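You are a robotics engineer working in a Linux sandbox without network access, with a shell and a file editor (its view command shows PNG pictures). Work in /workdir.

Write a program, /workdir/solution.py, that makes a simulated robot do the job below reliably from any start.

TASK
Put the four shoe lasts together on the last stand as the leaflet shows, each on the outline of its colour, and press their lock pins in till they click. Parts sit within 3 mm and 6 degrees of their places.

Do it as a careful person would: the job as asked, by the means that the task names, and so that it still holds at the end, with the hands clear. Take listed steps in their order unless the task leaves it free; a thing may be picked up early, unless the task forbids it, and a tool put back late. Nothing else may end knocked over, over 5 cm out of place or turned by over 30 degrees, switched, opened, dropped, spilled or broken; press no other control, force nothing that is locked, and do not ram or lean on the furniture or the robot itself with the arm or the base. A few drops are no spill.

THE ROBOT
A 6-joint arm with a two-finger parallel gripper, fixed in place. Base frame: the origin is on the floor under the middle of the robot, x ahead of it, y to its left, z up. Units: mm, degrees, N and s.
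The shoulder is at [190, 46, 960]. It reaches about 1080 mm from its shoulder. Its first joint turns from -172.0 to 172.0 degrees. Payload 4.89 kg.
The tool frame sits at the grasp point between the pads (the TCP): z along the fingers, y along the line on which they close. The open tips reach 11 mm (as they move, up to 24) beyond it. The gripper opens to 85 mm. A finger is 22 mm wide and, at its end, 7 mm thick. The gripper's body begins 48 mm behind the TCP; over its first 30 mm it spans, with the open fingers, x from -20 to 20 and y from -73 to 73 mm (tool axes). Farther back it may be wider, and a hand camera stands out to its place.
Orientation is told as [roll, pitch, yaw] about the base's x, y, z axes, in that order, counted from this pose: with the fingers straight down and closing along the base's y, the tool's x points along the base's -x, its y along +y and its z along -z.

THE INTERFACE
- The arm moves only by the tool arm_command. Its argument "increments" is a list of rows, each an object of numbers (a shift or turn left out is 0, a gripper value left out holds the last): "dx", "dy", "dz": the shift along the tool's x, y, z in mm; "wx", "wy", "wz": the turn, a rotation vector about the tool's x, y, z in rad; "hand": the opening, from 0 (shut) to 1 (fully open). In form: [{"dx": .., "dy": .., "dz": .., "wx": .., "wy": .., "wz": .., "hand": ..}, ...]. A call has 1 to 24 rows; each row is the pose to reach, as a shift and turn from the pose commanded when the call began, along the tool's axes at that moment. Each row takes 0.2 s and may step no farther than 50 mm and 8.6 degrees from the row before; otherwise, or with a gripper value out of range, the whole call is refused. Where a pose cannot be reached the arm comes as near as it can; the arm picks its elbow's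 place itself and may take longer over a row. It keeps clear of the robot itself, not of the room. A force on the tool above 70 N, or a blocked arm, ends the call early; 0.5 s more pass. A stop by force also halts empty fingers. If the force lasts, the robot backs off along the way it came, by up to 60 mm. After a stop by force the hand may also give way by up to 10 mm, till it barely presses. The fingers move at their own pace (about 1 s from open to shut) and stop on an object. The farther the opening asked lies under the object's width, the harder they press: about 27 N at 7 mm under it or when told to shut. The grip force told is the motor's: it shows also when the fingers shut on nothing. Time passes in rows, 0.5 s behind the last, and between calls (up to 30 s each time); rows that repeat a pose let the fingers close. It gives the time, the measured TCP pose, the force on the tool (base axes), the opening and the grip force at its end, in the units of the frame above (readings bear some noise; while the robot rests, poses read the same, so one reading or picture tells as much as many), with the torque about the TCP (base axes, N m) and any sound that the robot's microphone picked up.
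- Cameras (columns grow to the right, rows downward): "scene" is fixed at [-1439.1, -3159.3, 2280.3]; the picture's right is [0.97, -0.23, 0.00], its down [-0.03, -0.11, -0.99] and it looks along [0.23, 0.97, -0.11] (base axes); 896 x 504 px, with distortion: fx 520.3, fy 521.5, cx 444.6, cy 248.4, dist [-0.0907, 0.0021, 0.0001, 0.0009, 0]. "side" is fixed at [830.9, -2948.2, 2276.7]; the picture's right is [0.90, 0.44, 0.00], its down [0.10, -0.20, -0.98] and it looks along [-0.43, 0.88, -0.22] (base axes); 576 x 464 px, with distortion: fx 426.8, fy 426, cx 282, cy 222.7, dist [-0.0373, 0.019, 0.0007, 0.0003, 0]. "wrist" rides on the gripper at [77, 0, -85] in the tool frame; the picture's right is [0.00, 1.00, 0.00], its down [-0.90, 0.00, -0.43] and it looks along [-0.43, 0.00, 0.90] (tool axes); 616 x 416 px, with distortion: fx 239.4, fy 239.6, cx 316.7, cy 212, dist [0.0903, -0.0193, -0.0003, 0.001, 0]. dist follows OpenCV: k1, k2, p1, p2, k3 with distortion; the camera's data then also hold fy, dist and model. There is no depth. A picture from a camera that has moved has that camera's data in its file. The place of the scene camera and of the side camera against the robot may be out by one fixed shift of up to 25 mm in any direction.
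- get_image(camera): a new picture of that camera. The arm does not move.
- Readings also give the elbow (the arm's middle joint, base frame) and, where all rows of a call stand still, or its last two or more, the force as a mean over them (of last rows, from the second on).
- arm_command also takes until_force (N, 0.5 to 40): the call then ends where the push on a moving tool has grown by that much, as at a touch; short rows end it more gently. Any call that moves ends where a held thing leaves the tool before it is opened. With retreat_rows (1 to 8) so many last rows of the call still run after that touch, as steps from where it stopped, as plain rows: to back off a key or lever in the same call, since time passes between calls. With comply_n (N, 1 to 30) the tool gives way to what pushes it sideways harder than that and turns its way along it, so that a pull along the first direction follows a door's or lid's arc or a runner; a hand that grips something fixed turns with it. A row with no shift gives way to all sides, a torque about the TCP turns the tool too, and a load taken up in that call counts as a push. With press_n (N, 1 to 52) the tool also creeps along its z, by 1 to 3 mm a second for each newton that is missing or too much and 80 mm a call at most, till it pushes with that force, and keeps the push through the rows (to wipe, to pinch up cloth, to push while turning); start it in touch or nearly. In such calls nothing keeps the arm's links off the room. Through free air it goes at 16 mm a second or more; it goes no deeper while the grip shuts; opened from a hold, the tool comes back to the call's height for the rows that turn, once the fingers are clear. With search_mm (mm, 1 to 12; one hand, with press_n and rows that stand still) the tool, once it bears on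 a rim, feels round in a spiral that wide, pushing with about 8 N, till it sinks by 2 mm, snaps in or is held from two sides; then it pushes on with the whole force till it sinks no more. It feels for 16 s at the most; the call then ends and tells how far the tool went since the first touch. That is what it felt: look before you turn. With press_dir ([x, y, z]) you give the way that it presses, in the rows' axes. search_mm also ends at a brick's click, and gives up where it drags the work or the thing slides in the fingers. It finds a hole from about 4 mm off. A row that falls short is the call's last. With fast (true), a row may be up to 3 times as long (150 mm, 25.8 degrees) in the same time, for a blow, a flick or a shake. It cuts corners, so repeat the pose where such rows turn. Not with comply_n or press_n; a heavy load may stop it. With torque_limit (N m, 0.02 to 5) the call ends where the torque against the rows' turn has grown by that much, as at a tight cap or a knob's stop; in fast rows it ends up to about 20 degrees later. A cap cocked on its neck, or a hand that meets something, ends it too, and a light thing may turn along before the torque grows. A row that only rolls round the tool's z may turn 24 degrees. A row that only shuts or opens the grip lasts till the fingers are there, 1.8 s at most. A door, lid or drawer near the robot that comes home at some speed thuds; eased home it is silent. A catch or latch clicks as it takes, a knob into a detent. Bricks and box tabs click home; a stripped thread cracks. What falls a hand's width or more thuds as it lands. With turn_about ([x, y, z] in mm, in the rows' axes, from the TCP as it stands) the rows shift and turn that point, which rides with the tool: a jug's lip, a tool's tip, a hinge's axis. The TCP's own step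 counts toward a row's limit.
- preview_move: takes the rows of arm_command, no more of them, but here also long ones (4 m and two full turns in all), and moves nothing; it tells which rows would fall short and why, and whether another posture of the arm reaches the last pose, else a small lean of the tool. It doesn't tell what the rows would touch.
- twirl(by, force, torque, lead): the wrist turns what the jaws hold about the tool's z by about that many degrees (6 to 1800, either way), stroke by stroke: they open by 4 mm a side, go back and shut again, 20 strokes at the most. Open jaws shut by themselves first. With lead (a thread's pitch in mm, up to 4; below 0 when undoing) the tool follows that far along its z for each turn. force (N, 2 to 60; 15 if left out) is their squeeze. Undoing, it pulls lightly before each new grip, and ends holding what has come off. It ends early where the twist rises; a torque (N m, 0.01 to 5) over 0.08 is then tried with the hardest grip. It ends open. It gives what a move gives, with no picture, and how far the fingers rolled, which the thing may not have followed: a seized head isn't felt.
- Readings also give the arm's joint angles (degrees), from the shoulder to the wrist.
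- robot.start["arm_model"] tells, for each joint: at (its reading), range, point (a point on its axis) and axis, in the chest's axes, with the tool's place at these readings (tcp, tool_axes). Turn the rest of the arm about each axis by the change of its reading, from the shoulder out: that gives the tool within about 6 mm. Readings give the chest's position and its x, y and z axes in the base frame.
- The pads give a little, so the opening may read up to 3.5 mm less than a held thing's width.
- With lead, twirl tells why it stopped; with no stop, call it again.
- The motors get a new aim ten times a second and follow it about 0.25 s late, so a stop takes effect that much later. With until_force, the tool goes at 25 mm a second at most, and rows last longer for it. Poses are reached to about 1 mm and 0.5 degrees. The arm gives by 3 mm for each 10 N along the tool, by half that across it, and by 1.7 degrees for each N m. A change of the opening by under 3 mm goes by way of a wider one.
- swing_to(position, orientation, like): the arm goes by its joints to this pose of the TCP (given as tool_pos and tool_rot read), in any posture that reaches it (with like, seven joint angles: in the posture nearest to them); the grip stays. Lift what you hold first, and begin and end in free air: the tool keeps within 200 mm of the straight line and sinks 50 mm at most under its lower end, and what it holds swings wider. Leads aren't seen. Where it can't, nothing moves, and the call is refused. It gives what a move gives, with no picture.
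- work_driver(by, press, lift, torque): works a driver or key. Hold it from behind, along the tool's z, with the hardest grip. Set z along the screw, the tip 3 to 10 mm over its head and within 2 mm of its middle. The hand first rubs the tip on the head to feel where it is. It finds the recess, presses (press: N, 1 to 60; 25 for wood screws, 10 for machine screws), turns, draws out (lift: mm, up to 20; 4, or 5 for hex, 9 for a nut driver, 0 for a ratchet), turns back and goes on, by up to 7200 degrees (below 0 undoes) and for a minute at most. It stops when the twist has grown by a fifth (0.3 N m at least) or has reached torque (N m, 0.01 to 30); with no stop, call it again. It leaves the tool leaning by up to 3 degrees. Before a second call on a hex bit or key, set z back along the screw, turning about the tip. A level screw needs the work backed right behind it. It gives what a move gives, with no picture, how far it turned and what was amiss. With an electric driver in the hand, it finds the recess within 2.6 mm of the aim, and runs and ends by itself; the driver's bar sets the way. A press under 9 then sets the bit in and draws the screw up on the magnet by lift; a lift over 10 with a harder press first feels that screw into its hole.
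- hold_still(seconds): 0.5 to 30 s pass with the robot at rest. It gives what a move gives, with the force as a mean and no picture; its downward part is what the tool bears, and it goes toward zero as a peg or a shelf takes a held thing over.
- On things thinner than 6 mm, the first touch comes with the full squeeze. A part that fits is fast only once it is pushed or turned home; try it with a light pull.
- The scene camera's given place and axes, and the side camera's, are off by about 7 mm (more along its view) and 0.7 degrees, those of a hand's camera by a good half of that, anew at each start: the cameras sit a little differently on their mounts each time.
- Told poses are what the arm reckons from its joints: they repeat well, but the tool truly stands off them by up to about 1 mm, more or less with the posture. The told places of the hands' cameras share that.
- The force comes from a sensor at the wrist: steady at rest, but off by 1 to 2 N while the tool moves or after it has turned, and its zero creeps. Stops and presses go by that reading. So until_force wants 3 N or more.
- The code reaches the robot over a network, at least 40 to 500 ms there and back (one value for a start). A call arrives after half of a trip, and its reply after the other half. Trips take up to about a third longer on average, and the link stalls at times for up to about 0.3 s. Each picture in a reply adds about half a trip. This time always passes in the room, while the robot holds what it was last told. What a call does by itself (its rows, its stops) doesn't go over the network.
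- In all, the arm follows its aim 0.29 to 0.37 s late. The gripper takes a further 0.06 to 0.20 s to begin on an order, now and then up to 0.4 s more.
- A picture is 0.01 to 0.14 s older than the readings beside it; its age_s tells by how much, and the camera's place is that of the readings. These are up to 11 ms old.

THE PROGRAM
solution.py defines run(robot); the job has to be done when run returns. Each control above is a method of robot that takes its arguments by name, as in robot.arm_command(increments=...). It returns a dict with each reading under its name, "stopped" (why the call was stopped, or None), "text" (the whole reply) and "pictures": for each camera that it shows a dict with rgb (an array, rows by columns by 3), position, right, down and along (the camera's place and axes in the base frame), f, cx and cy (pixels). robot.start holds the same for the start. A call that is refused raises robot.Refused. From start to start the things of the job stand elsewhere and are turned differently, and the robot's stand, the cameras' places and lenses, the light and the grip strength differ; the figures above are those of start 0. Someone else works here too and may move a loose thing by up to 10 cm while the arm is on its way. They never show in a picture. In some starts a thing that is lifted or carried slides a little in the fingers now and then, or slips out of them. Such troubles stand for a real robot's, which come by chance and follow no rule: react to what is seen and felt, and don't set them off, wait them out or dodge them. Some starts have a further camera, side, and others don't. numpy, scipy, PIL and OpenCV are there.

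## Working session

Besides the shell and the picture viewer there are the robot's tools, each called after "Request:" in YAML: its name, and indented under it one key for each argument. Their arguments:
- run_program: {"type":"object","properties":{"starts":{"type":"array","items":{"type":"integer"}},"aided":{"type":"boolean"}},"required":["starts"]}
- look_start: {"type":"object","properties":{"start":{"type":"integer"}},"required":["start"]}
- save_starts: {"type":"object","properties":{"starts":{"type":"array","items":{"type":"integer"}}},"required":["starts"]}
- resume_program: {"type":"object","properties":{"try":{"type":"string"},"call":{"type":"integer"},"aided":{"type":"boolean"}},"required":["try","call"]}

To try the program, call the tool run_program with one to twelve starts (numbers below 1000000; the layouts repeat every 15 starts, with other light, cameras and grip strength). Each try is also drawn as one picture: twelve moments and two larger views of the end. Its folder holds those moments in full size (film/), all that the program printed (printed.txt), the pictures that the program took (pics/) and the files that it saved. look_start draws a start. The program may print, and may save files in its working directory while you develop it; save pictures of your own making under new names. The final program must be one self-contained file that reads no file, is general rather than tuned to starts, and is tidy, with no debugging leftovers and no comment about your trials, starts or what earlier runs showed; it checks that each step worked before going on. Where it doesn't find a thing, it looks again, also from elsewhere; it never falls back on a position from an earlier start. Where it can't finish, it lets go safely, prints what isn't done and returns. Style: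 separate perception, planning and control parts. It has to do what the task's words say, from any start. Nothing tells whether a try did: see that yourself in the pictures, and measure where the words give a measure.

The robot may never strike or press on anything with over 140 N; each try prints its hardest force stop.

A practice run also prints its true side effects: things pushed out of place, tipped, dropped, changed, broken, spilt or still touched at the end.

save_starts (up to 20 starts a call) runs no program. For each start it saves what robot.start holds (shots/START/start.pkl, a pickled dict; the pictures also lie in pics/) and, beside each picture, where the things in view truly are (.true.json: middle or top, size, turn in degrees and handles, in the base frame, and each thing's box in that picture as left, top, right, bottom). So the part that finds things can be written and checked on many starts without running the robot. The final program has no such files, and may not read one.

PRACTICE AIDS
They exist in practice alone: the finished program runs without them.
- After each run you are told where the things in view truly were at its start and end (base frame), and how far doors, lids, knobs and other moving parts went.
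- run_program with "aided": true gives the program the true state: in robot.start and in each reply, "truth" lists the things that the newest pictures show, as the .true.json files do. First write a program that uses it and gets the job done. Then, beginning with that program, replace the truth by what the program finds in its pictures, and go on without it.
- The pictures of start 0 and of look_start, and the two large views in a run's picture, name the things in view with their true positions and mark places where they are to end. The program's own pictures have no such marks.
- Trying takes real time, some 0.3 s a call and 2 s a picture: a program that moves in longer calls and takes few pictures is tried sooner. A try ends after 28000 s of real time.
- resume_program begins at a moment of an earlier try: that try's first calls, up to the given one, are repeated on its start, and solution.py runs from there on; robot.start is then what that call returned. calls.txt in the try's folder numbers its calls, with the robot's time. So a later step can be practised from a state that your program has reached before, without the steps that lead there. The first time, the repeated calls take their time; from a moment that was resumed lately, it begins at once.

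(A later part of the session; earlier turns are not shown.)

```bash
cd /workdir && ls . src dev runs && wc -l src/*.py && cat build.sh && cat src/10_head.py src/20_models.py
```

```text
.:
build.sh
dev
m.png
m2.png
m_f.png
m_h.png
m_i.png
pics
runs
shots
solution.py
src
start0

dev:
a.txt
aid.py
b.txt
base.py
c1.py
c2.py
c3.py
cal.py
cal12.pkl
cal12b.pkl
cal12c.pkl
core.py
crop.py
data.py
e1.py
e2.py
e3.py
e4.py
e5.py
e6.py
f.txt
fc.txt
fg.txt
fh.txt
fl.txt
h.txt
hc.txt
hg.txt
hh.txt
hl.txt
i.txt
ic.txt
ig.txt
ih.txt
il.txt
mont.py
s1.py
s2.py
shape_f.pkl
shape_h.pkl
shape_i.pkl
t1.py
t10.py
t11.py
t12.py
t2.py
t3.py
t4.py
t5.py
t6.py
t7.py
t8.py
t9.py
vis.py

runs:
002_start12
003_start12
004_start12
005_start12
006_start12
007_start27
007_start42
008_start27
009_start45
009_start46
009_start47
009_start48
010_start49
010_start50
010_start51
010_start52
010_start53
010_start54
010_start55
010_start56
010_start57
010_start58
010_start59

src:
10_head.py
20_models.py
30_view.py
35_stand.py
38_bench.py
40_parts.py
42_search.py
45_pins.py
60_kin.py
70_arm.py
  131 src/10_head.py
  229 src/20_models.py
  150 src/30_view.py
  104 src/35_stand.py
   83 src/38_bench.py
   83 src/40_parts.py
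  152 src/42_search.py
  121 src/45_pins.py
   75 src/60_kin.py
   56 src/70_arm.py
 1184 total
#!/bin/bash
# build.sh [extra dev files appended after the core]
cd /workdir; cat src/*.py > dev/core.py; cat dev/core.py "$@" > solution.py; python -c "import ast;ast.parse(open('solution.py').read())"
"""Assembles four shoe lasts on their stand: heels, foreparts, instep blocks, lock pins.

Lengths are in mm, angles in degrees and poses are 4 x 4 matrices in the base frame, unless
a name or a comment says otherwise. The file has five parts: geometry, models, perception,
planning and control.
"""
import itertools
from dataclasses import dataclass
from functools import cached_property, lru_cache

import cv2
import numpy as np
from scipy import ndimage
from scipy.interpolate import CubicSpline
from scipy.optimize import least_squares
from scipy.spatial import ConvexHull, cKDTree
from scipy.spatial.transform import Rotation
from scipy.special import comb

# ======================================================================================
# Geometry
# ======================================================================================

UP = np.array([0.0, 0.0, 1.0])
FINGERS_DOWN = np.diag([-1.0, 1.0, -1.0])


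def rotation(x=0.0, y=0.0, z=0.0):
    """The matrix of a rotation vector."""
    return cv2.Rodrigues(np.radians([x, y, z]))[0]


def rotation_vector(matrix):
    return Rotation.from_matrix(matrix).as_rotvec(degrees=True)


def frame(position=(0.0, 0.0, 0.0), axes=np.eye(3)):
    pose = np.eye(4)
    pose[:3, :3], pose[:3, 3] = axes, position
    return pose


def inverse(pose):
    return frame(-pose[:3, :3].T @ pose[:3, 3], pose[:3, :3].T)


def apply(pose, points):
    return np.asarray(points) @ pose[:3, :3].T + pose[:3, 3]


def shifted(pose, shift):
    return frame(shift) @ pose


def nudged(pose, step, pivot):
    """The pose turned about the pivot by step[3:] and shifted by step[:3]."""
    turn = rotation(*step[3:])
    return frame(pivot + step[:3] - turn @ pivot, turn) @ pose


def step_between(old, new, pivot):
    """The step for which nudged(old, step, pivot) is new."""
    change = new @ inverse(old)
    return np.r_[apply(change, pivot) - pivot, rotation_vector(change[:3, :3])]


def length(vector):
    return np.linalg.norm(vector, axis=-1)


def unit(vector):
    return vector / np.maximum(length(vector), 1e-9)[..., None]


def angle_between(a, b):
    return np.degrees(np.arccos(np.clip(unit(a) @ unit(b), -1, 1)))


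def heading(vector):
    return np.degrees(np.arctan2(vector[1], vector[0]))


def wrapped(angle):
    return (angle + 180) % 360 - 180


def least_turn(a, b):
    """The rotation vector that takes direction a to direction b by the shortest way."""
    axis = np.cross(a, b)
    if length(axis) < 1e-9:
        axis = np.cross(a, [1.0, 0.3, 0.1])
    return unit(axis) * angle_between(a, b)


def tilt_of(pose):
    return angle_between(pose[:3, 2], UP)


def tool_axes(yaw, lean=0.0, towards=0.0):
    """Fingers down and turned by yaw, then with their tips leant towards a heading."""
    return rotation(*(rotation(z=towards) @ [0, -lean, 0])) @ rotation(z=yaw) @ FINGERS_DOWN


def box_corners(low, high):
    return np.array(list(itertools.product(*zip(low, high))), float)


def box_points(low, high, spacing):
    """A lattice that fills a box, its faces included."""
    ticks = [np.linspace(a, b, int(np.ceil((b - a) / spacing)) + 1) for a, b in zip(low, high)]
    return np.stack(np.meshgrid(*ticks, indexing="ij"), -1).reshape(-1, len(ticks))


def circle(radius, z, count=32):
    angle = np.linspace(0, 2 * np.pi, count, endpoint=False)
    return np.c_[radius * np.cos(angle), radius * np.sin(angle), np.full(count, float(z))]


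def sphere_directions(count):
    """Unit vectors spread evenly over all directions."""
    z = np.linspace(1 - 1 / count, 1 / count - 1, count)
    angle = np.pi * (3 - np.sqrt(5)) * np.arange(count)
    return np.c_[np.sqrt(1 - z * z) * np.cos(angle), np.sqrt(1 - z * z) * np.sin(angle), z]


def within(points, box, margin=0.0):
    """Which points lie over a box's ground plan."""
    flat = np.asarray(points)[..., :2]
    return ((flat >= np.array(box[0][:2]) - margin) & (flat <= np.array(box[1][:2]) + margin)).all(-1)


# ======================================================================================
# Models
# ======================================================================================
# A last part's frame lies under the middle of its joint face: x to the toe, z up. A pin's
# frame lies at its tip. The stand's frame lies on its top, amid the four joint faces.

COLOURS = ("green", "yellow", "blue", "orange")
KINDS = ("heel", "forepart", "instep")
HUE = {"green": 165, "yellow": 53, "blue": 216, "orange": 25, "wood": 33}
HUE_SPREAD = {"green": 20, "yellow": 15, "blue": 16, "orange": 13, "wood": 12}
SCALE = {"green": 134 / 150, "yellow": 142 / 150, "blue": 1.0, "orange": 158 / 150}
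PLACE_Y = {"green": -132.0, "yellow": -44.0, "blue": 44.0, "orange": 132.0}

STAND_BOX = ((-55, -184, -12), (124, 184, 0))
# The stand is bolted to the bench. Walls run behind the bench and along its green end;
# beyond the orange end of this stretch lies other work.
BENCH_BOX = ((-432, -622, -60), (270, 600, -12))
BLOCK_BOX = ((-20, -110, 0), (20, 110, 18))
LEAFLET = np.array([(x, y, z) for x, z in ((98, 0), (-44, 266), (-98, 0)) for y in (-211, 211)], float)
LEAFLET_PAGE = frame((96.5, 0, 2), rotation(y=62) @ rotation(z=90))
LEAFLET_PICTURES = [[(58, 101), (195, 101), (195, 34), (58, 34)],
                    [(-92, 66), (-59, 102), (44, 65), (15, 33)],
                    [(-192, 204), (-172, 227), (-102, 202), (-120, 181)]]
OUTLINE = [
    (104.3, 1.7), (103.8, 8.5), (100.1, 15.7), (89.3, 22.2), (70.6, 25.9), (49.4, 26.5),
    (30.3, 24.9), (14.2, 22.5), (-0.8, 20.4), (-16.9, 18.0), (-31.7, 14.1), (-41.1, 8.3),
    (-44.3, 1.7), (-43.2, -5.1), (-36.8, -11.7), (-22.9, -16.7), (-5.5, -19.8), (11.9, -22.1),
    (30.3, -24.9), (51.8, -26.1), (71.3, -22.9), (85.9, -17.6), (96.6, -11.6), (102.2, -5.0)]

# Level sections of the 150 mm last: height, length, Bezier weights of the half width.
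SECTIONS = {
    "heel": [
        (0, 38.56, 15.34, 14.43, 13.70, 16.28), (3, 41.72, 18.39, 17.28, 16.81, 20.00),
        (9, 44.22, 20.36, 19.07, 18.36, 22.70), (18, 44.97, 20.98, 19.73, 19.19, 23.68),
        (30, 42.59, 19.25, 18.98, 18.82, 23.62), (43, 40.59, 16.49, 17.46, 17.30, 22.95),
        (56, 38.50, 13.31, 14.89, 14.44, 20.42), (68, 37.42, 11.84, 14.10, 13.67, 19.39)],
    "forepart": [
        (0, 103.23, 14.78, 15.76, 24.57, 33.50, 25.04, 39.29),
        (2, 105.35, 17.59, 18.92, 27.50, 35.81, 27.12, 42.91),
        (6, 105.55, 19.82, 21.09, 29.02, 36.71, 28.30, 44.53),
        (11, 103.60, 20.64, 22.25, 29.01, 35.98, 28.35, 44.14),
        (16, 93.97, 20.92, 22.46, 27.33, 33.71, 26.90, 41.52),
        (19.5, 84.39, 21.02, 23.03, 24.81, 31.38, 25.52, 38.20),
        (22, 76.05, 20.63, 22.46, 23.44, 29.55, 23.77, 35.73)],
    "instep": [
        (0, 74.68, 20.30, 24.41, 25.21, 32.42), (4, 63.72, 19.94, 22.16, 23.01, 28.68),
        (10, 49.44, 18.72, 19.76, 20.18, 24.67), (18, 34.91, 17.06, 17.31, 17.18, 20.73),
        (27, 24.30, 14.89, 14.63, 14.17, 17.26), (37, 17.54, 12.74, 12.28, 11.40, 14.28),
        (46, 15.21, 11.71, 11.89, 10.54, 13.23)]}
LEVELS = {"heel": (0, 1, 3, 6, 10, 15, 22, 30, 38, 46, 54, 61, 68),
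          "forepart": (0, 1, 2.5, 5, 8, 11, 14, 16, 18, 20, 21, 22),
          "instep": (0, 2, 5, 9, 13, 18, 23, 28, 33, 38, 42, 46)}
TOE_SWING = CubicSpline([0, 45, 62, 80, 106], [0, 0.04, 0.6, 2.2, 4.05], bc_type="natural")
TONGUE_DEPTH, TONGUE_ROOT, TONGUE_TIP = 8.07, 4.06, 6.82
PIN_HOLE = np.array([-16.7, 0.0, 68.0])
PIN_SHANK, PIN_LENGTH, PIN_RADIUS, SHANK_RADIUS = 21.0, 31.0, 12.5, 4.6

FULL_GAP = 85.0
CAMERA_ON_TOOL = frame((76.8, 0.0, -84.6), rotation(z=90) @ rotation(x=-25.5))


class Shape:
    """A solid made of convex pieces, each a set of indices into the points."""

    def __init__(self, rings, extra=None):
        ends = np.cumsum([0] + [len(ring) for ring in rings])
        self.pieces = [np.arange(a, b) for a, b in zip(ends, ends[2:])]
        self.points = np.vstack(rings)
        if extra is not None:
            self.pieces.append(len(self.points) + np.arange(len(extra)))
            self.points = np.vstack([self.points, extra])
        hulls = [ConvexHull(self.points[piece], qhull_options="QJ") for piece in self.pieces]
        lattice = box_points(self.points.min(0) + 0.1, self.points.max(0) - 0.1, 2.0)
        depth = np.full(len(lattice), np.inf)
        for hull in hulls:
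            near = np.abs(lattice[:, 2] - hull.points[:, 2].mean()) <= np.ptp(hull.points[:, 2])
            outside = (lattice[near] @ hull.equations[:, :3].T + hull.equations[:, 3]).max(1)
            depth[near] = np.minimum(depth[near], outside)
        solid = lattice[depth <= 0]
        self.centre = solid.mean(0)
        self.radius = length(self.points - self.centre).max()
        self.dense = np.vstack([self.points, solid])
        self.hull = self.points[ConvexHull(self.points).vertices]

    def settled(self, up):
        """The direction in the shape that points up once it has toppled to rest from this one."""
        for stride in (0.12, 0.03, 0.008):
            while True:
                options = np.vstack([up, unit(circle(stride, 1.0, 72)) @ rotation(*least_turn(UP, up)).T])
                heights = ((self.centre - self.hull) @ options.T).max(0)
                if heights.min() > heights[0] - 1e-3:
                    break
                up = options[heights.argmin()]
        return up

    @cached_property
    def fallen_ways(self):
        """The upward directions in which it can rest, other than standing."""
        ways = [UP]
        for start in sphere_directions(60):
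            up = self.settled(start)
            if min(angle_between(up, way) for way in ways) > 15:
                ways.append(up)
        return ways[1:]


def last_part_shape(kind, scale):
    table = np.array(SECTIONS[kind], float)
    angle = np.linspace(-np.pi / 2, np.pi / 2, 41)
    along, degree = np.cos(angle), table.shape[1] - 3
    bezier = np.array([comb(degree, k) * along ** k * (1 - along) ** (degree - k)
                       for k in range(degree + 1)])
    section_at = CubicSpline(table[:, 0], table[:, 1:], bc_type="natural")
    rings = []
    for z in LEVELS[kind]:
        section = section_at(z)
        x, y = section[0] * along, section[1:] @ bezier * np.sin(angle)
        x, y = (-x, y) if kind == "heel" else (x, y + TOE_SWING(x))
        rings.append(np.c_[scale * x, scale * y, np.full(len(x), float(z))])
    if kind == "heel":
        return Shape(rings)
    tongue = [(x, side * y, z) for z, bevel in ((0, 1), (1, 0), (LEVELS[kind][-1], 0))
              for x, y in ((0, TONGUE_ROOT - bevel), (bevel - TONGUE_DEPTH, TONGUE_TIP - 1.4 * bevel))
              for side in (-1, 1)]
    return Shape(rings, np.array(tongue, float))


def pin_shape():
    profile = [(SHANK_RADIUS - 1, 0), (SHANK_RADIUS, 1), (SHANK_RADIUS, PIN_SHANK - 0.1),
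               (PIN_RADIUS, PIN_SHANK), (PIN_RADIUS, PIN_LENGTH - 1.2), (PIN_RADIUS - 1.2, PIN_LENGTH)]
    return Shape([circle(radius, z) for radius, z in profile])


SHAPES = {(kind, colour): last_part_shape(kind, SCALE[colour])
          for kind in KINDS for colour in COLOURS}
SHAPES["pin", None] = pin_shape()


def outline_points(colour, count):
    """Evenly spread points of a painted outline, in the stand's frame."""
    curve = CubicSpline(np.linspace(0, 1, len(OUTLINE) + 1), OUTLINE + OUTLINE[:1], bc_type="periodic")
    fine = np.linspace(0, 1, 400)
    way = np.r_[0, np.cumsum(length(np.diff(curve(fine), axis=0)))]
    flat = curve(np.interp(np.linspace(0, way[-1], count, endpoint=False), way, fine))
    return np.c_[flat * SCALE[colour] + [0, PLACE_Y[colour]], np.zeros(count)]


OUTLINES = {colour: outline_points(colour, 120) for colour in COLOURS}


@dataclass(eq=False)
class Part:
    kind: str
    colour: object
    pose: np.ndarray
    placed: bool = False

    @property
    def shape(self):
        return SHAPES[self.kind, self.colour]

    @property
    def centre(self):
        return apply(self.pose, self.shape.centre)

    @property
    def points(self):
        return apply(self.pose, self.shape.points)

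    def at(self, pose):
        return Part(self.kind, self.colour, pose, self.placed)


def finger_reach(gap):
    """How far the finger tips stand beyond the TCP at this opening."""
    return np.sqrt(57.5 ** 2 - (gap / 2 - 5.7) ** 2) - 33.1


def finger_solids(gap):
    """Corner points, in the tool frame, of the convex pads and links of both fingers."""
    tip, inner = finger_reach(gap), gap / 2
    driver = (rotation(z=46 * (1 - gap / FULL_GAP)) @ [31.5, -4.1, 0])[:2] + [30.6, -83.5]
    knuckle, outer, root, crank = (circle(6.5, 0, 8)[:, :2] + joint for joint in (
        (inner + 7.5, tip - 44.5), (inner + 25.5, tip - 51), (13.2, -77.5), driver))
    pad = np.array([(0, 0), (7, 0), (13, -20), (14, -38), (0, -38)]) + [inner, tip]
    plates = [(pad, 11), (np.vstack([knuckle, outer, [(inner + 13, tip - 27)]]), 9),
              (np.vstack([knuckle, root]), 19.5), (np.vstack([outer, crank]), 13.5)]
    return [np.array([(x, side * y, z) for y, z in plate for x in (-half, half)])
            for plate, half in plates for side in (-1, 1)]


PALM = box_corners((-31, -22, -80), (31, 22, -61))
BODY_BOXES = [((-20, -40, -78), (20, 40, -48)), ((-40, -48, -190), (40, 48, -72)),
              ((-66, -26, -150), (-38, 26, -88)), ((38, -20, -135), (100, 20, -76))]


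class Scene:
    """What is known of the bench: the stand, the leaflet, the pin block and the parts."""

    def __init__(self, stand):
        self.stand, self.leaflet, self.block, self.parts = stand, None, None, []

    def local(self, points):
        return apply(inverse(self.stand), points)

    def ground(self, point):
        """The height of the bench, the stand or the pin block under a point."""
        local = self.local(point)
        height = STAND_BOX[1][2] if within(local, STAND_BOX) else BENCH_BOX[1][2]
        if self.block is not None and within(apply(inverse(self.block), point), BLOCK_BOX):
            height += BLOCK_BOX[1][2]
        return apply(self.stand, (*local[:2], height))[2]

    def place(self, kind, colour):
        """The pose in which a part of this colour's last belongs."""
        offset = {"instep": UP * LEVELS["forepart"][-1], "pin": PIN_HOLE - UP * PIN_SHANK}
        return self.stand @ frame(offset.get(kind, 0) + np.array([0, PLACE_Y[colour], 0]))

    def part(self, kind, colour):
        return next((part for part in self.parts if (part.kind, part.colour) == (kind, colour)), None)

    @property
    def pins(self):
        return [part for part in self.parts if part.kind == "pin"]

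    def others(self, *parts):
        return [part for part in self.parts if part not in parts]
```

```bash
cd /workdir && cat src/30_view.py src/35_stand.py src/38_bench.py
```

```text
# ======================================================================================
# Perception: pictures
# ======================================================================================

def sample(image, pixels):
    """Interpolated values of an image at an array of rows of pixels."""
    pixels = pixels.astype(np.float32)
    return cv2.remap(image, pixels[..., 0], pixels[..., 1], cv2.INTER_LINEAR,
                     borderMode=cv2.BORDER_REPLICATE)


def fill_hull(mask, pixels, value=1):
    hull = cv2.convexHull(np.round(np.clip(pixels, -1e4, 1e4) * 16).astype(np.int32))
    cv2.fillConvexPoly(mask, hull, value, shift=4)


def grown(mask, pixels):
    disc = cv2.getStructuringElement(cv2.MORPH_ELLIPSE, (2 * pixels + 1, 2 * pixels + 1))
    return cv2.dilate(mask.astype(np.uint8), disc) > 0


class View:
    """A picture of the wrist camera, with its lens, its true pose and its colours."""

    def __init__(self, picture, gap, mount_error=np.eye(4)):
        left, _, right = np.linalg.svd(np.c_[picture["right"], picture["down"], picture["along"]])
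        self.told_pose = frame(picture["position"], left @ right)
        self.tool = self.told_pose @ inverse(CAMERA_ON_TOOL)
        self.focus = np.array([picture["f"], picture.get("fy", picture["f"])])
        self.middle = np.array([picture["cx"], picture["cy"]])
        self.distortion = np.array(picture.get("dist", np.zeros(5)), float)
        self.gap, self.rgb = gap, np.asarray(picture["rgb"])
        self.size = np.array(self.rgb.shape[1::-1])
        self._split_colours()
        self.set_mount_error(mount_error)

    def _split_colours(self):
        """Brightness and a two-channel chroma, with the camera's colour cast taken out."""
        rgb = self.rgb.astype(np.float32)
        some = rgb[::4, ::4].reshape(-1, 3)
        greys = some[(some.max(1) > 70) & (some.max(1) < 248) & (np.ptp(some, axis=1) < 0.4 * some.max(1))]
        if len(greys) > 200:
            rgb /= np.median(greys / greys.mean(1, keepdims=True), axis=0)
        self.grey = rgb.mean(2)
        self.chroma = rgb @ np.array([[1, 0], [-0.5, 0.866], [-0.5, -0.866]], np.float32)

    def set_mount_error(self, mount_error):
        self.pose = self.told_pose @ mount_error
        self.eye = self.pose[:3, 3]
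        solids = finger_solids(self.gap) + [PALM]
        self.hand = np.any([self.cover(apply(self.tool, solid)) for solid in solids], axis=0)

    def depth(self, points):
        return (points - self.eye) @ self.pose[:3, 2]

    def project(self, points):
        local = (points - self.eye) @ self.pose[:3, :3]
        depth = np.maximum(local[..., 2], 1.0)
        x, y = local[..., 0] / depth, local[..., 1] / depth
        k1, k2, p1, p2, k3 = self.distortion
        r2 = np.minimum(x * x + y * y, 3.0)
        gain = 1 + r2 * (k1 + r2 * (k2 + r2 * k3)) + 2 * np.clip(p1 * y + p2 * x, -0.1, 0.1)
        return np.stack([x * gain + p2 * r2, y * gain + p1 * r2], -1) * self.focus + self.middle

    def rays(self, pixels):
        bent = (np.reshape(pixels, (-1, 1, 2)) - self.middle) / self.focus
        flat = cv2.undistortPoints(bent, np.eye(3), self.distortion)[:, 0]
        return np.c_[flat, np.ones(len(flat))] @ self.pose[:3, :3].T

    def on_level(self, pixels, z):
        """Where the pixels' rays meet a level plane; rays that miss it end far away."""
        rays = self.rays(pixels)
        return self.eye + rays * ((z - self.eye[2]) / np.minimum(rays[:, 2:], -1e-3))

    def shows(self, pixels, hidden=None, border=2):
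        """Which pixels lie in the picture, and neither behind the hand nor in a mask."""
        inside = ((pixels >= border) & (pixels <= self.size - 1 - border)).all(-1)
        at = np.round(np.clip(pixels, 0, self.size - 1)).astype(int)
        blocked = self.hand if hidden is None else self.hand | hidden
        return inside & ~blocked[at[..., 1], at[..., 0]]

    def sees(self, points, hidden=None, border=2):
        return self.shows(self.project(points), hidden, border) & (self.depth(points) > 30)

    def tint(self, colour, pixels=None):
        """The chroma along a colour's hue and across it, everywhere or at some pixels."""
        chroma = self.chroma if pixels is None else sample(self.chroma, pixels)
        turned = chroma @ rotation(z=HUE[colour])[:2, :2].astype(np.float32)
        return turned[..., 0], turned[..., 1]

    def colour_mask(self, colour):
        along, across = (cv2.blur(channel, (3, 3)) for channel in self.tint(colour))
        strong = (0.13 * self.grey < along) & (along < 0.68 * self.grey) if colour == "wood" \
            else along > 10 + 0.22 * self.grey
        return strong & (np.abs(across) < np.tan(np.radians(HUE_SPREAD[colour])) * along)

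    @cached_property
    def edge_field(self):
        """Each pixel's edge as a vector of at most 1 that points along twice its normal's angle."""
        shade = np.log(cv2.GaussianBlur(self.grey, (0, 0), 0.7) + 25)
        dx, dy = (cv2.Scharr(shade, cv2.CV_32F, *order) / 32 for order in ((1, 0), (0, 1)))
        power = dx * dx + dy * dy
        floor = 0.02 ** 2 + 0.5 * cv2.GaussianBlur(power, (0, 0), 2.0)
        return np.dstack([dx * dx - dy * dy, 2 * dx * dy]) / (power + floor)[..., None]

    def cover(self, corners):
        """The pixels that the convex hull of some points covers."""
        mask = np.zeros(self.grey.shape, np.uint8)
        points = np.linspace(corners[:, None], corners[None], 2 + 100 // len(corners)).reshape(-1, 3)
        points = points[self.depth(points) > 15]
        if len(points) > 2:
            fill_hull(mask, self.project(points))
        return mask > 0

    def silhouette(self, *parts):
        mask = np.zeros(self.grey.shape, np.uint8)
        for part in parts:
            points = part.points
            if self.depth(points).min() > 10:
                pixels = self.project(points)
                for piece in part.shape.pieces:
                    fill_hull(mask, pixels[piece])
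        return mask > 0

    def edge_rows(self, points, normals, pivot):
        """How far edge points move along their normals, in pixels, for each unit of a step."""
        moved = self.project(points + 0.01 * np.eye(3)[:, None]) - self.project(points)
        by_shift = (moved * normals).sum(-1).T / 0.01
        return np.c_[by_shift, np.radians(np.cross(points - pivot, by_shift))]


def profile_pixels(pixels, normals, offsets):
    return pixels[:, None] + normals[:, None] * offsets[:, None]


def peak_offsets(values, offsets, margin, half_width, floor):
    """Index and refined offset of each row's highest value, away from the row's ends."""
    index = values[:, margin:-margin].argmax(1) + margin
    around = index[:, None] + np.arange(-half_width, half_width + 1)
    near = np.take_along_axis(values, around, 1)
    weight = np.maximum(near - floor * near[:, half_width, None], 0) + 1e-9
    return index, (weight * offsets[around]).sum(1) / weight.sum(1)


def normal_equations(rows, misses, tolerance):
    """Least-squares terms in which misses far beyond the tolerance count little."""
    weighted = rows / (1 + (misses / tolerance) ** 2)[:, None]
    return weighted.T @ rows, weighted.T @ misses


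# ======================================================================================
# Perception: the stand and the camera's mount
# ======================================================================================

def painted_line_pixels(view, colour):
    """Pixels of thin lines of this colour on a dark ground."""
    ground = cv2.morphologyEx(view.grey, cv2.MORPH_OPEN, np.ones((7, 7), np.uint8))
    along, across = view.tint(colour)
    line = (view.grey > 1.15 * ground + 6) & (along > 16) & (np.abs(across) < 0.25 * along)
    solid = cv2.erode((along > 16).astype(np.uint8), np.ones((7, 7), np.uint8))
    return np.argwhere(line & ~grown(solid, 6) & ~view.hand)[:, ::-1].astype(float)


def vote_for_stand(view, heights):
    """The stand pose that most line pixels agree with, roughly, or None."""
    cell, cells = 8.0, 200
    lines = {colour: painted_line_pixels(view, colour) for colour in COLOURS}
    lines = {colour: px[::len(px) // 70 + 1] for colour, px in lines.items() if len(px) > 20}
    if len(lines) < 2:
        return None
    best_votes, best = 0, None
    corner = view.eye[:2] - cell * cells / 2
    for z in heights:
        seen = {colour: view.on_level(px, z)[:, None, :2] - corner for colour, px in lines.items()}
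        for yaw in range(0, 360, 3):
            axes = rotation(z=yaw)
            origins = np.vstack([(points - OUTLINES[colour][::3] @ axes[:2].T).reshape(-1, 2)
                                 for colour, points in seen.items()])
            at = np.floor(origins / cell).astype(int)
            at = at[((at >= 0) & (at < cells)).all(1)]
            votes = np.bincount(at[:, 0] * cells + at[:, 1], minlength=1)
            if votes.max() > best_votes:
                place = corner + cell * (np.array(divmod(votes.argmax(), cells)) + 0.5)
                best_votes, best = votes.max(), frame((*place, z), axes)
    return best


def outline_misses(view, stand, reach, hidden):
    """Outline points, their normals in the picture and how far off the painted lines run."""
    found = []
    offsets = np.arange(-reach - 5, reach + 5.1, 0.5)
    for colour, outline in OUTLINES.items():
        points = apply(stand, outline)
        pixels = view.project(points)
        normals = unit(np.roll(pixels, 1, 0) - np.roll(pixels, -1, 0))[:, ::-1] * [1, -1]
        profile = profile_pixels(pixels, normals, offsets)
        along, across = view.tint(colour, profile)
        along = along - np.percentile(along, 25, axis=1, keepdims=True)
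        across = across - np.median(across, axis=1, keepdims=True)
        index, miss = peak_offsets(ndimage.gaussian_filter1d(along, 1.5), offsets, 10, 7, 0.4)
        row = np.arange(len(points))
        peak = along[row, index]
        good = ((peak > 14) & (np.abs(across[row, index]) < 0.35 * peak)
                & (np.abs(along[row, index - 10]) < 0.3 * peak)
                & (np.abs(along[row, index + 10]) < 0.3 * peak)
                & view.shows(profile, hidden).all(1) & (view.depth(points) > 60))
        found.append((points[good], normals[good], miss[good]))
    return [np.concatenate(column) for column in zip(*found)]


def fit_stand(view, stand, reaches=(8, 6, 4, 3, 2, 1.5, 1.5), hidden=None):
    """The stand's pose as one view shows it, the fit's weight matrix and its support."""
    for reach in reaches:
        points, normals, misses = outline_misses(view, stand, reach, hidden)
        weight, pull = normal_equations(view.edge_rows(points, normals, stand[:3, 3]), misses, reach / 3)
        stand = nudged(stand, np.linalg.solve(weight + np.diag([0.02] * 3 + [1.0] * 3), pull), stand[:3, 3])
    return stand, weight, int((np.abs(misses) < 0.7).sum())


def find_stand(view, heights):
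    """The stand's pose, level and good to a few mm, or None where the view doesn't show it."""
    guess = vote_for_stand(view, heights)
    if guess is None:
        return None
    stand, _, support = fit_stand(view, guess)
    if support < 220 or tilt_of(stand) > 5:
        return None
    return frame(stand[:3, 3], rotation(z=heading(stand[:3, 0])))


def calibrate(views, stand):
    """The camera's mount error and the stand's pose that make the views agree, or None."""
    arm_scatter = np.diag([0.2] * 3 + [0.06] * 3) ** 2
    fits = []
    for view in views:
        seen, weight, support = fit_stand(view, stand)
        if support > 150:
            scatter = 0.1 * np.linalg.inv(weight) + arm_scatter
            fits.append((view, inverse(view.pose) @ seen, np.linalg.cholesky(np.linalg.inv(scatter)).T))
    if len(fits) < 5:
        return None

    def unpack(x):
        return frame(x[:3], rotation(*x[3:6])), nudged(stand, x[6:], stand[:3, 3])

    def disagreement(x):
        error, pose = unpack(x)
        terms = [root @ step_between(pose, view.told_pose @ error @ local, pose[:3, 3])
                 for view, local, root in fits]
        return np.concatenate(terms + [x[:3] / 6, x[3:6], np.degrees(pose[:2, 2]) / 0.08])

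    return unpack(least_squares(disagreement, np.zeros(12), loss="soft_l1", f_scale=2.0).x)


# ======================================================================================
# Perception: the leaflet and the pin block
# ======================================================================================

def bench_lattice(scene, height, spacing):
    """Rows of points over the whole bench, at this height above it."""
    xs, ys = (np.arange(BENCH_BOX[0][k], BENCH_BOX[1][k] + 25, spacing) for k in (0, 1))
    return apply(scene.stand, np.stack(np.broadcast_arrays(xs[:, None], ys, BENCH_BOX[1][2] + height), -1))


def agreement(views, masks, hidden, lattice):
    """For each point, the share of the views that see it in which it falls on the mask."""
    votes, count = np.zeros(lattice.shape[:2]), np.zeros(lattice.shape[:2])
    for view, mask, blocked in zip(views, masks, hidden):
        pixels = view.project(lattice)
        weight = view.shows(pixels, blocked) * (view.depth(lattice) > 30) * steepness(view, lattice)
        votes += weight * sample(mask.astype(np.float32), pixels)
        count += weight
    return votes / np.maximum(count, 0.05)


def steepness(view, points):
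    """A weight that is 1 for points seen from straight above and 0 from 60 degrees on."""
    return np.maximum(2 * unit(view.eye - points)[..., 2] - 1, 0)


def leaflet_template():
    """Points on the leaflet's dark pictures, weighted against points on the paper round them."""
    dark = np.zeros((300, 420), np.uint8)
    cv2.fillPoly(dark, [np.array(picture) + (210, 0) for picture in LEAFLET_PICTURES], 1)
    groups = [np.argwhere(mask[::14, ::14]) * 14 for mask in (dark > 0, grown(dark, 17) & ~grown(dark, 2))]
    row, column = np.vstack(groups).T
    weights = np.concatenate([np.full(len(group), sign / len(group)) for group, sign in zip(groups, (1, -1))])
    return apply(LEAFLET_PAGE, np.c_[column - 210, row, 0 * row]), weights


def find_leaflet(views, scene):
    """The leaflet's pose behind the stand, or None."""
    points, weights = leaflet_template()
    darkness = []
    for view in views:
        dimmest = view.rgb.min(2)
        darkness.append(cv2.blur((dimmest < 0.5 * np.percentile(dimmest, 85)).astype(np.float32), (5, 5)))
    best, score = np.array([-250.0, 0.0, 0.0]), 0.0
    for span, step in (((120, 300, 30), 12.0), ((12, 12, 6), 3.0), ((3, 3, 1.5), 1.0)):
        places = box_points(best[:2] - span[:2], best[:2] + span[:2], step)
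        places = np.c_[places, np.full(len(places), BENCH_BOX[1][2])]
        for yaw in np.arange(best[2] - span[2], best[2] + span[2] + 0.1, step / 2):
            spots = apply(scene.stand, places[:, None] + points @ rotation(z=yaw).T)
            scores = 0
            for view, dark in zip(views, darkness):
                pixels = view.project(spots)
                scores = scores + (sample(dark, pixels) * view.shows(pixels)) @ weights / len(views)
            if scores.max() > score:
                best, score = np.r_[places[scores.argmax(), :2], yaw], scores.max()
    if score < 0.45:
        return None
    return scene.stand @ frame((*best[:2], BENCH_BOX[1][2]), rotation(z=best[2]))


def find_block(views, scene):
    """The wooden pin block's pose, or None."""
    lattice = bench_lattice(scene, BLOCK_BOX[1][2], 3.0)
    share = agreement(views, [view.colour_mask("wood") for view in views], [None] * len(views), lattice)
    wood = ndimage.binary_opening(ndimage.binary_fill_holes(share > 0.6), iterations=3)
    labels, count = ndimage.label(wood)
    for label in range(1, count + 1):
        points = lattice[labels == label]
        middle, sides, angle = cv2.minAreaRect(points[:, :2].astype(np.float32))
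        if abs(max(sides) - 220) < 25 and abs(min(sides) - 40) < 15:
            foot = points[:, 2].mean() - BLOCK_BOX[1][2]
            return frame((*middle, foot), rotation(z=angle + 90 * (sides[0] > sides[1])))
    return None


def clutter(view, scene):
    """Pixels whose colours mislead: the leaflet and all that lies beyond the bench."""
    low, high = BENCH_BOX
    bench = box_corners((low[0] - 60, low[1] - 60, high[2]), (high[0] - 3, high[1] + 40, high[2]))
    mask = ~view.cover(apply(scene.stand, bench))
    return mask if scene.leaflet is None else mask | view.cover(apply(scene.leaflet, LEAFLET))
```

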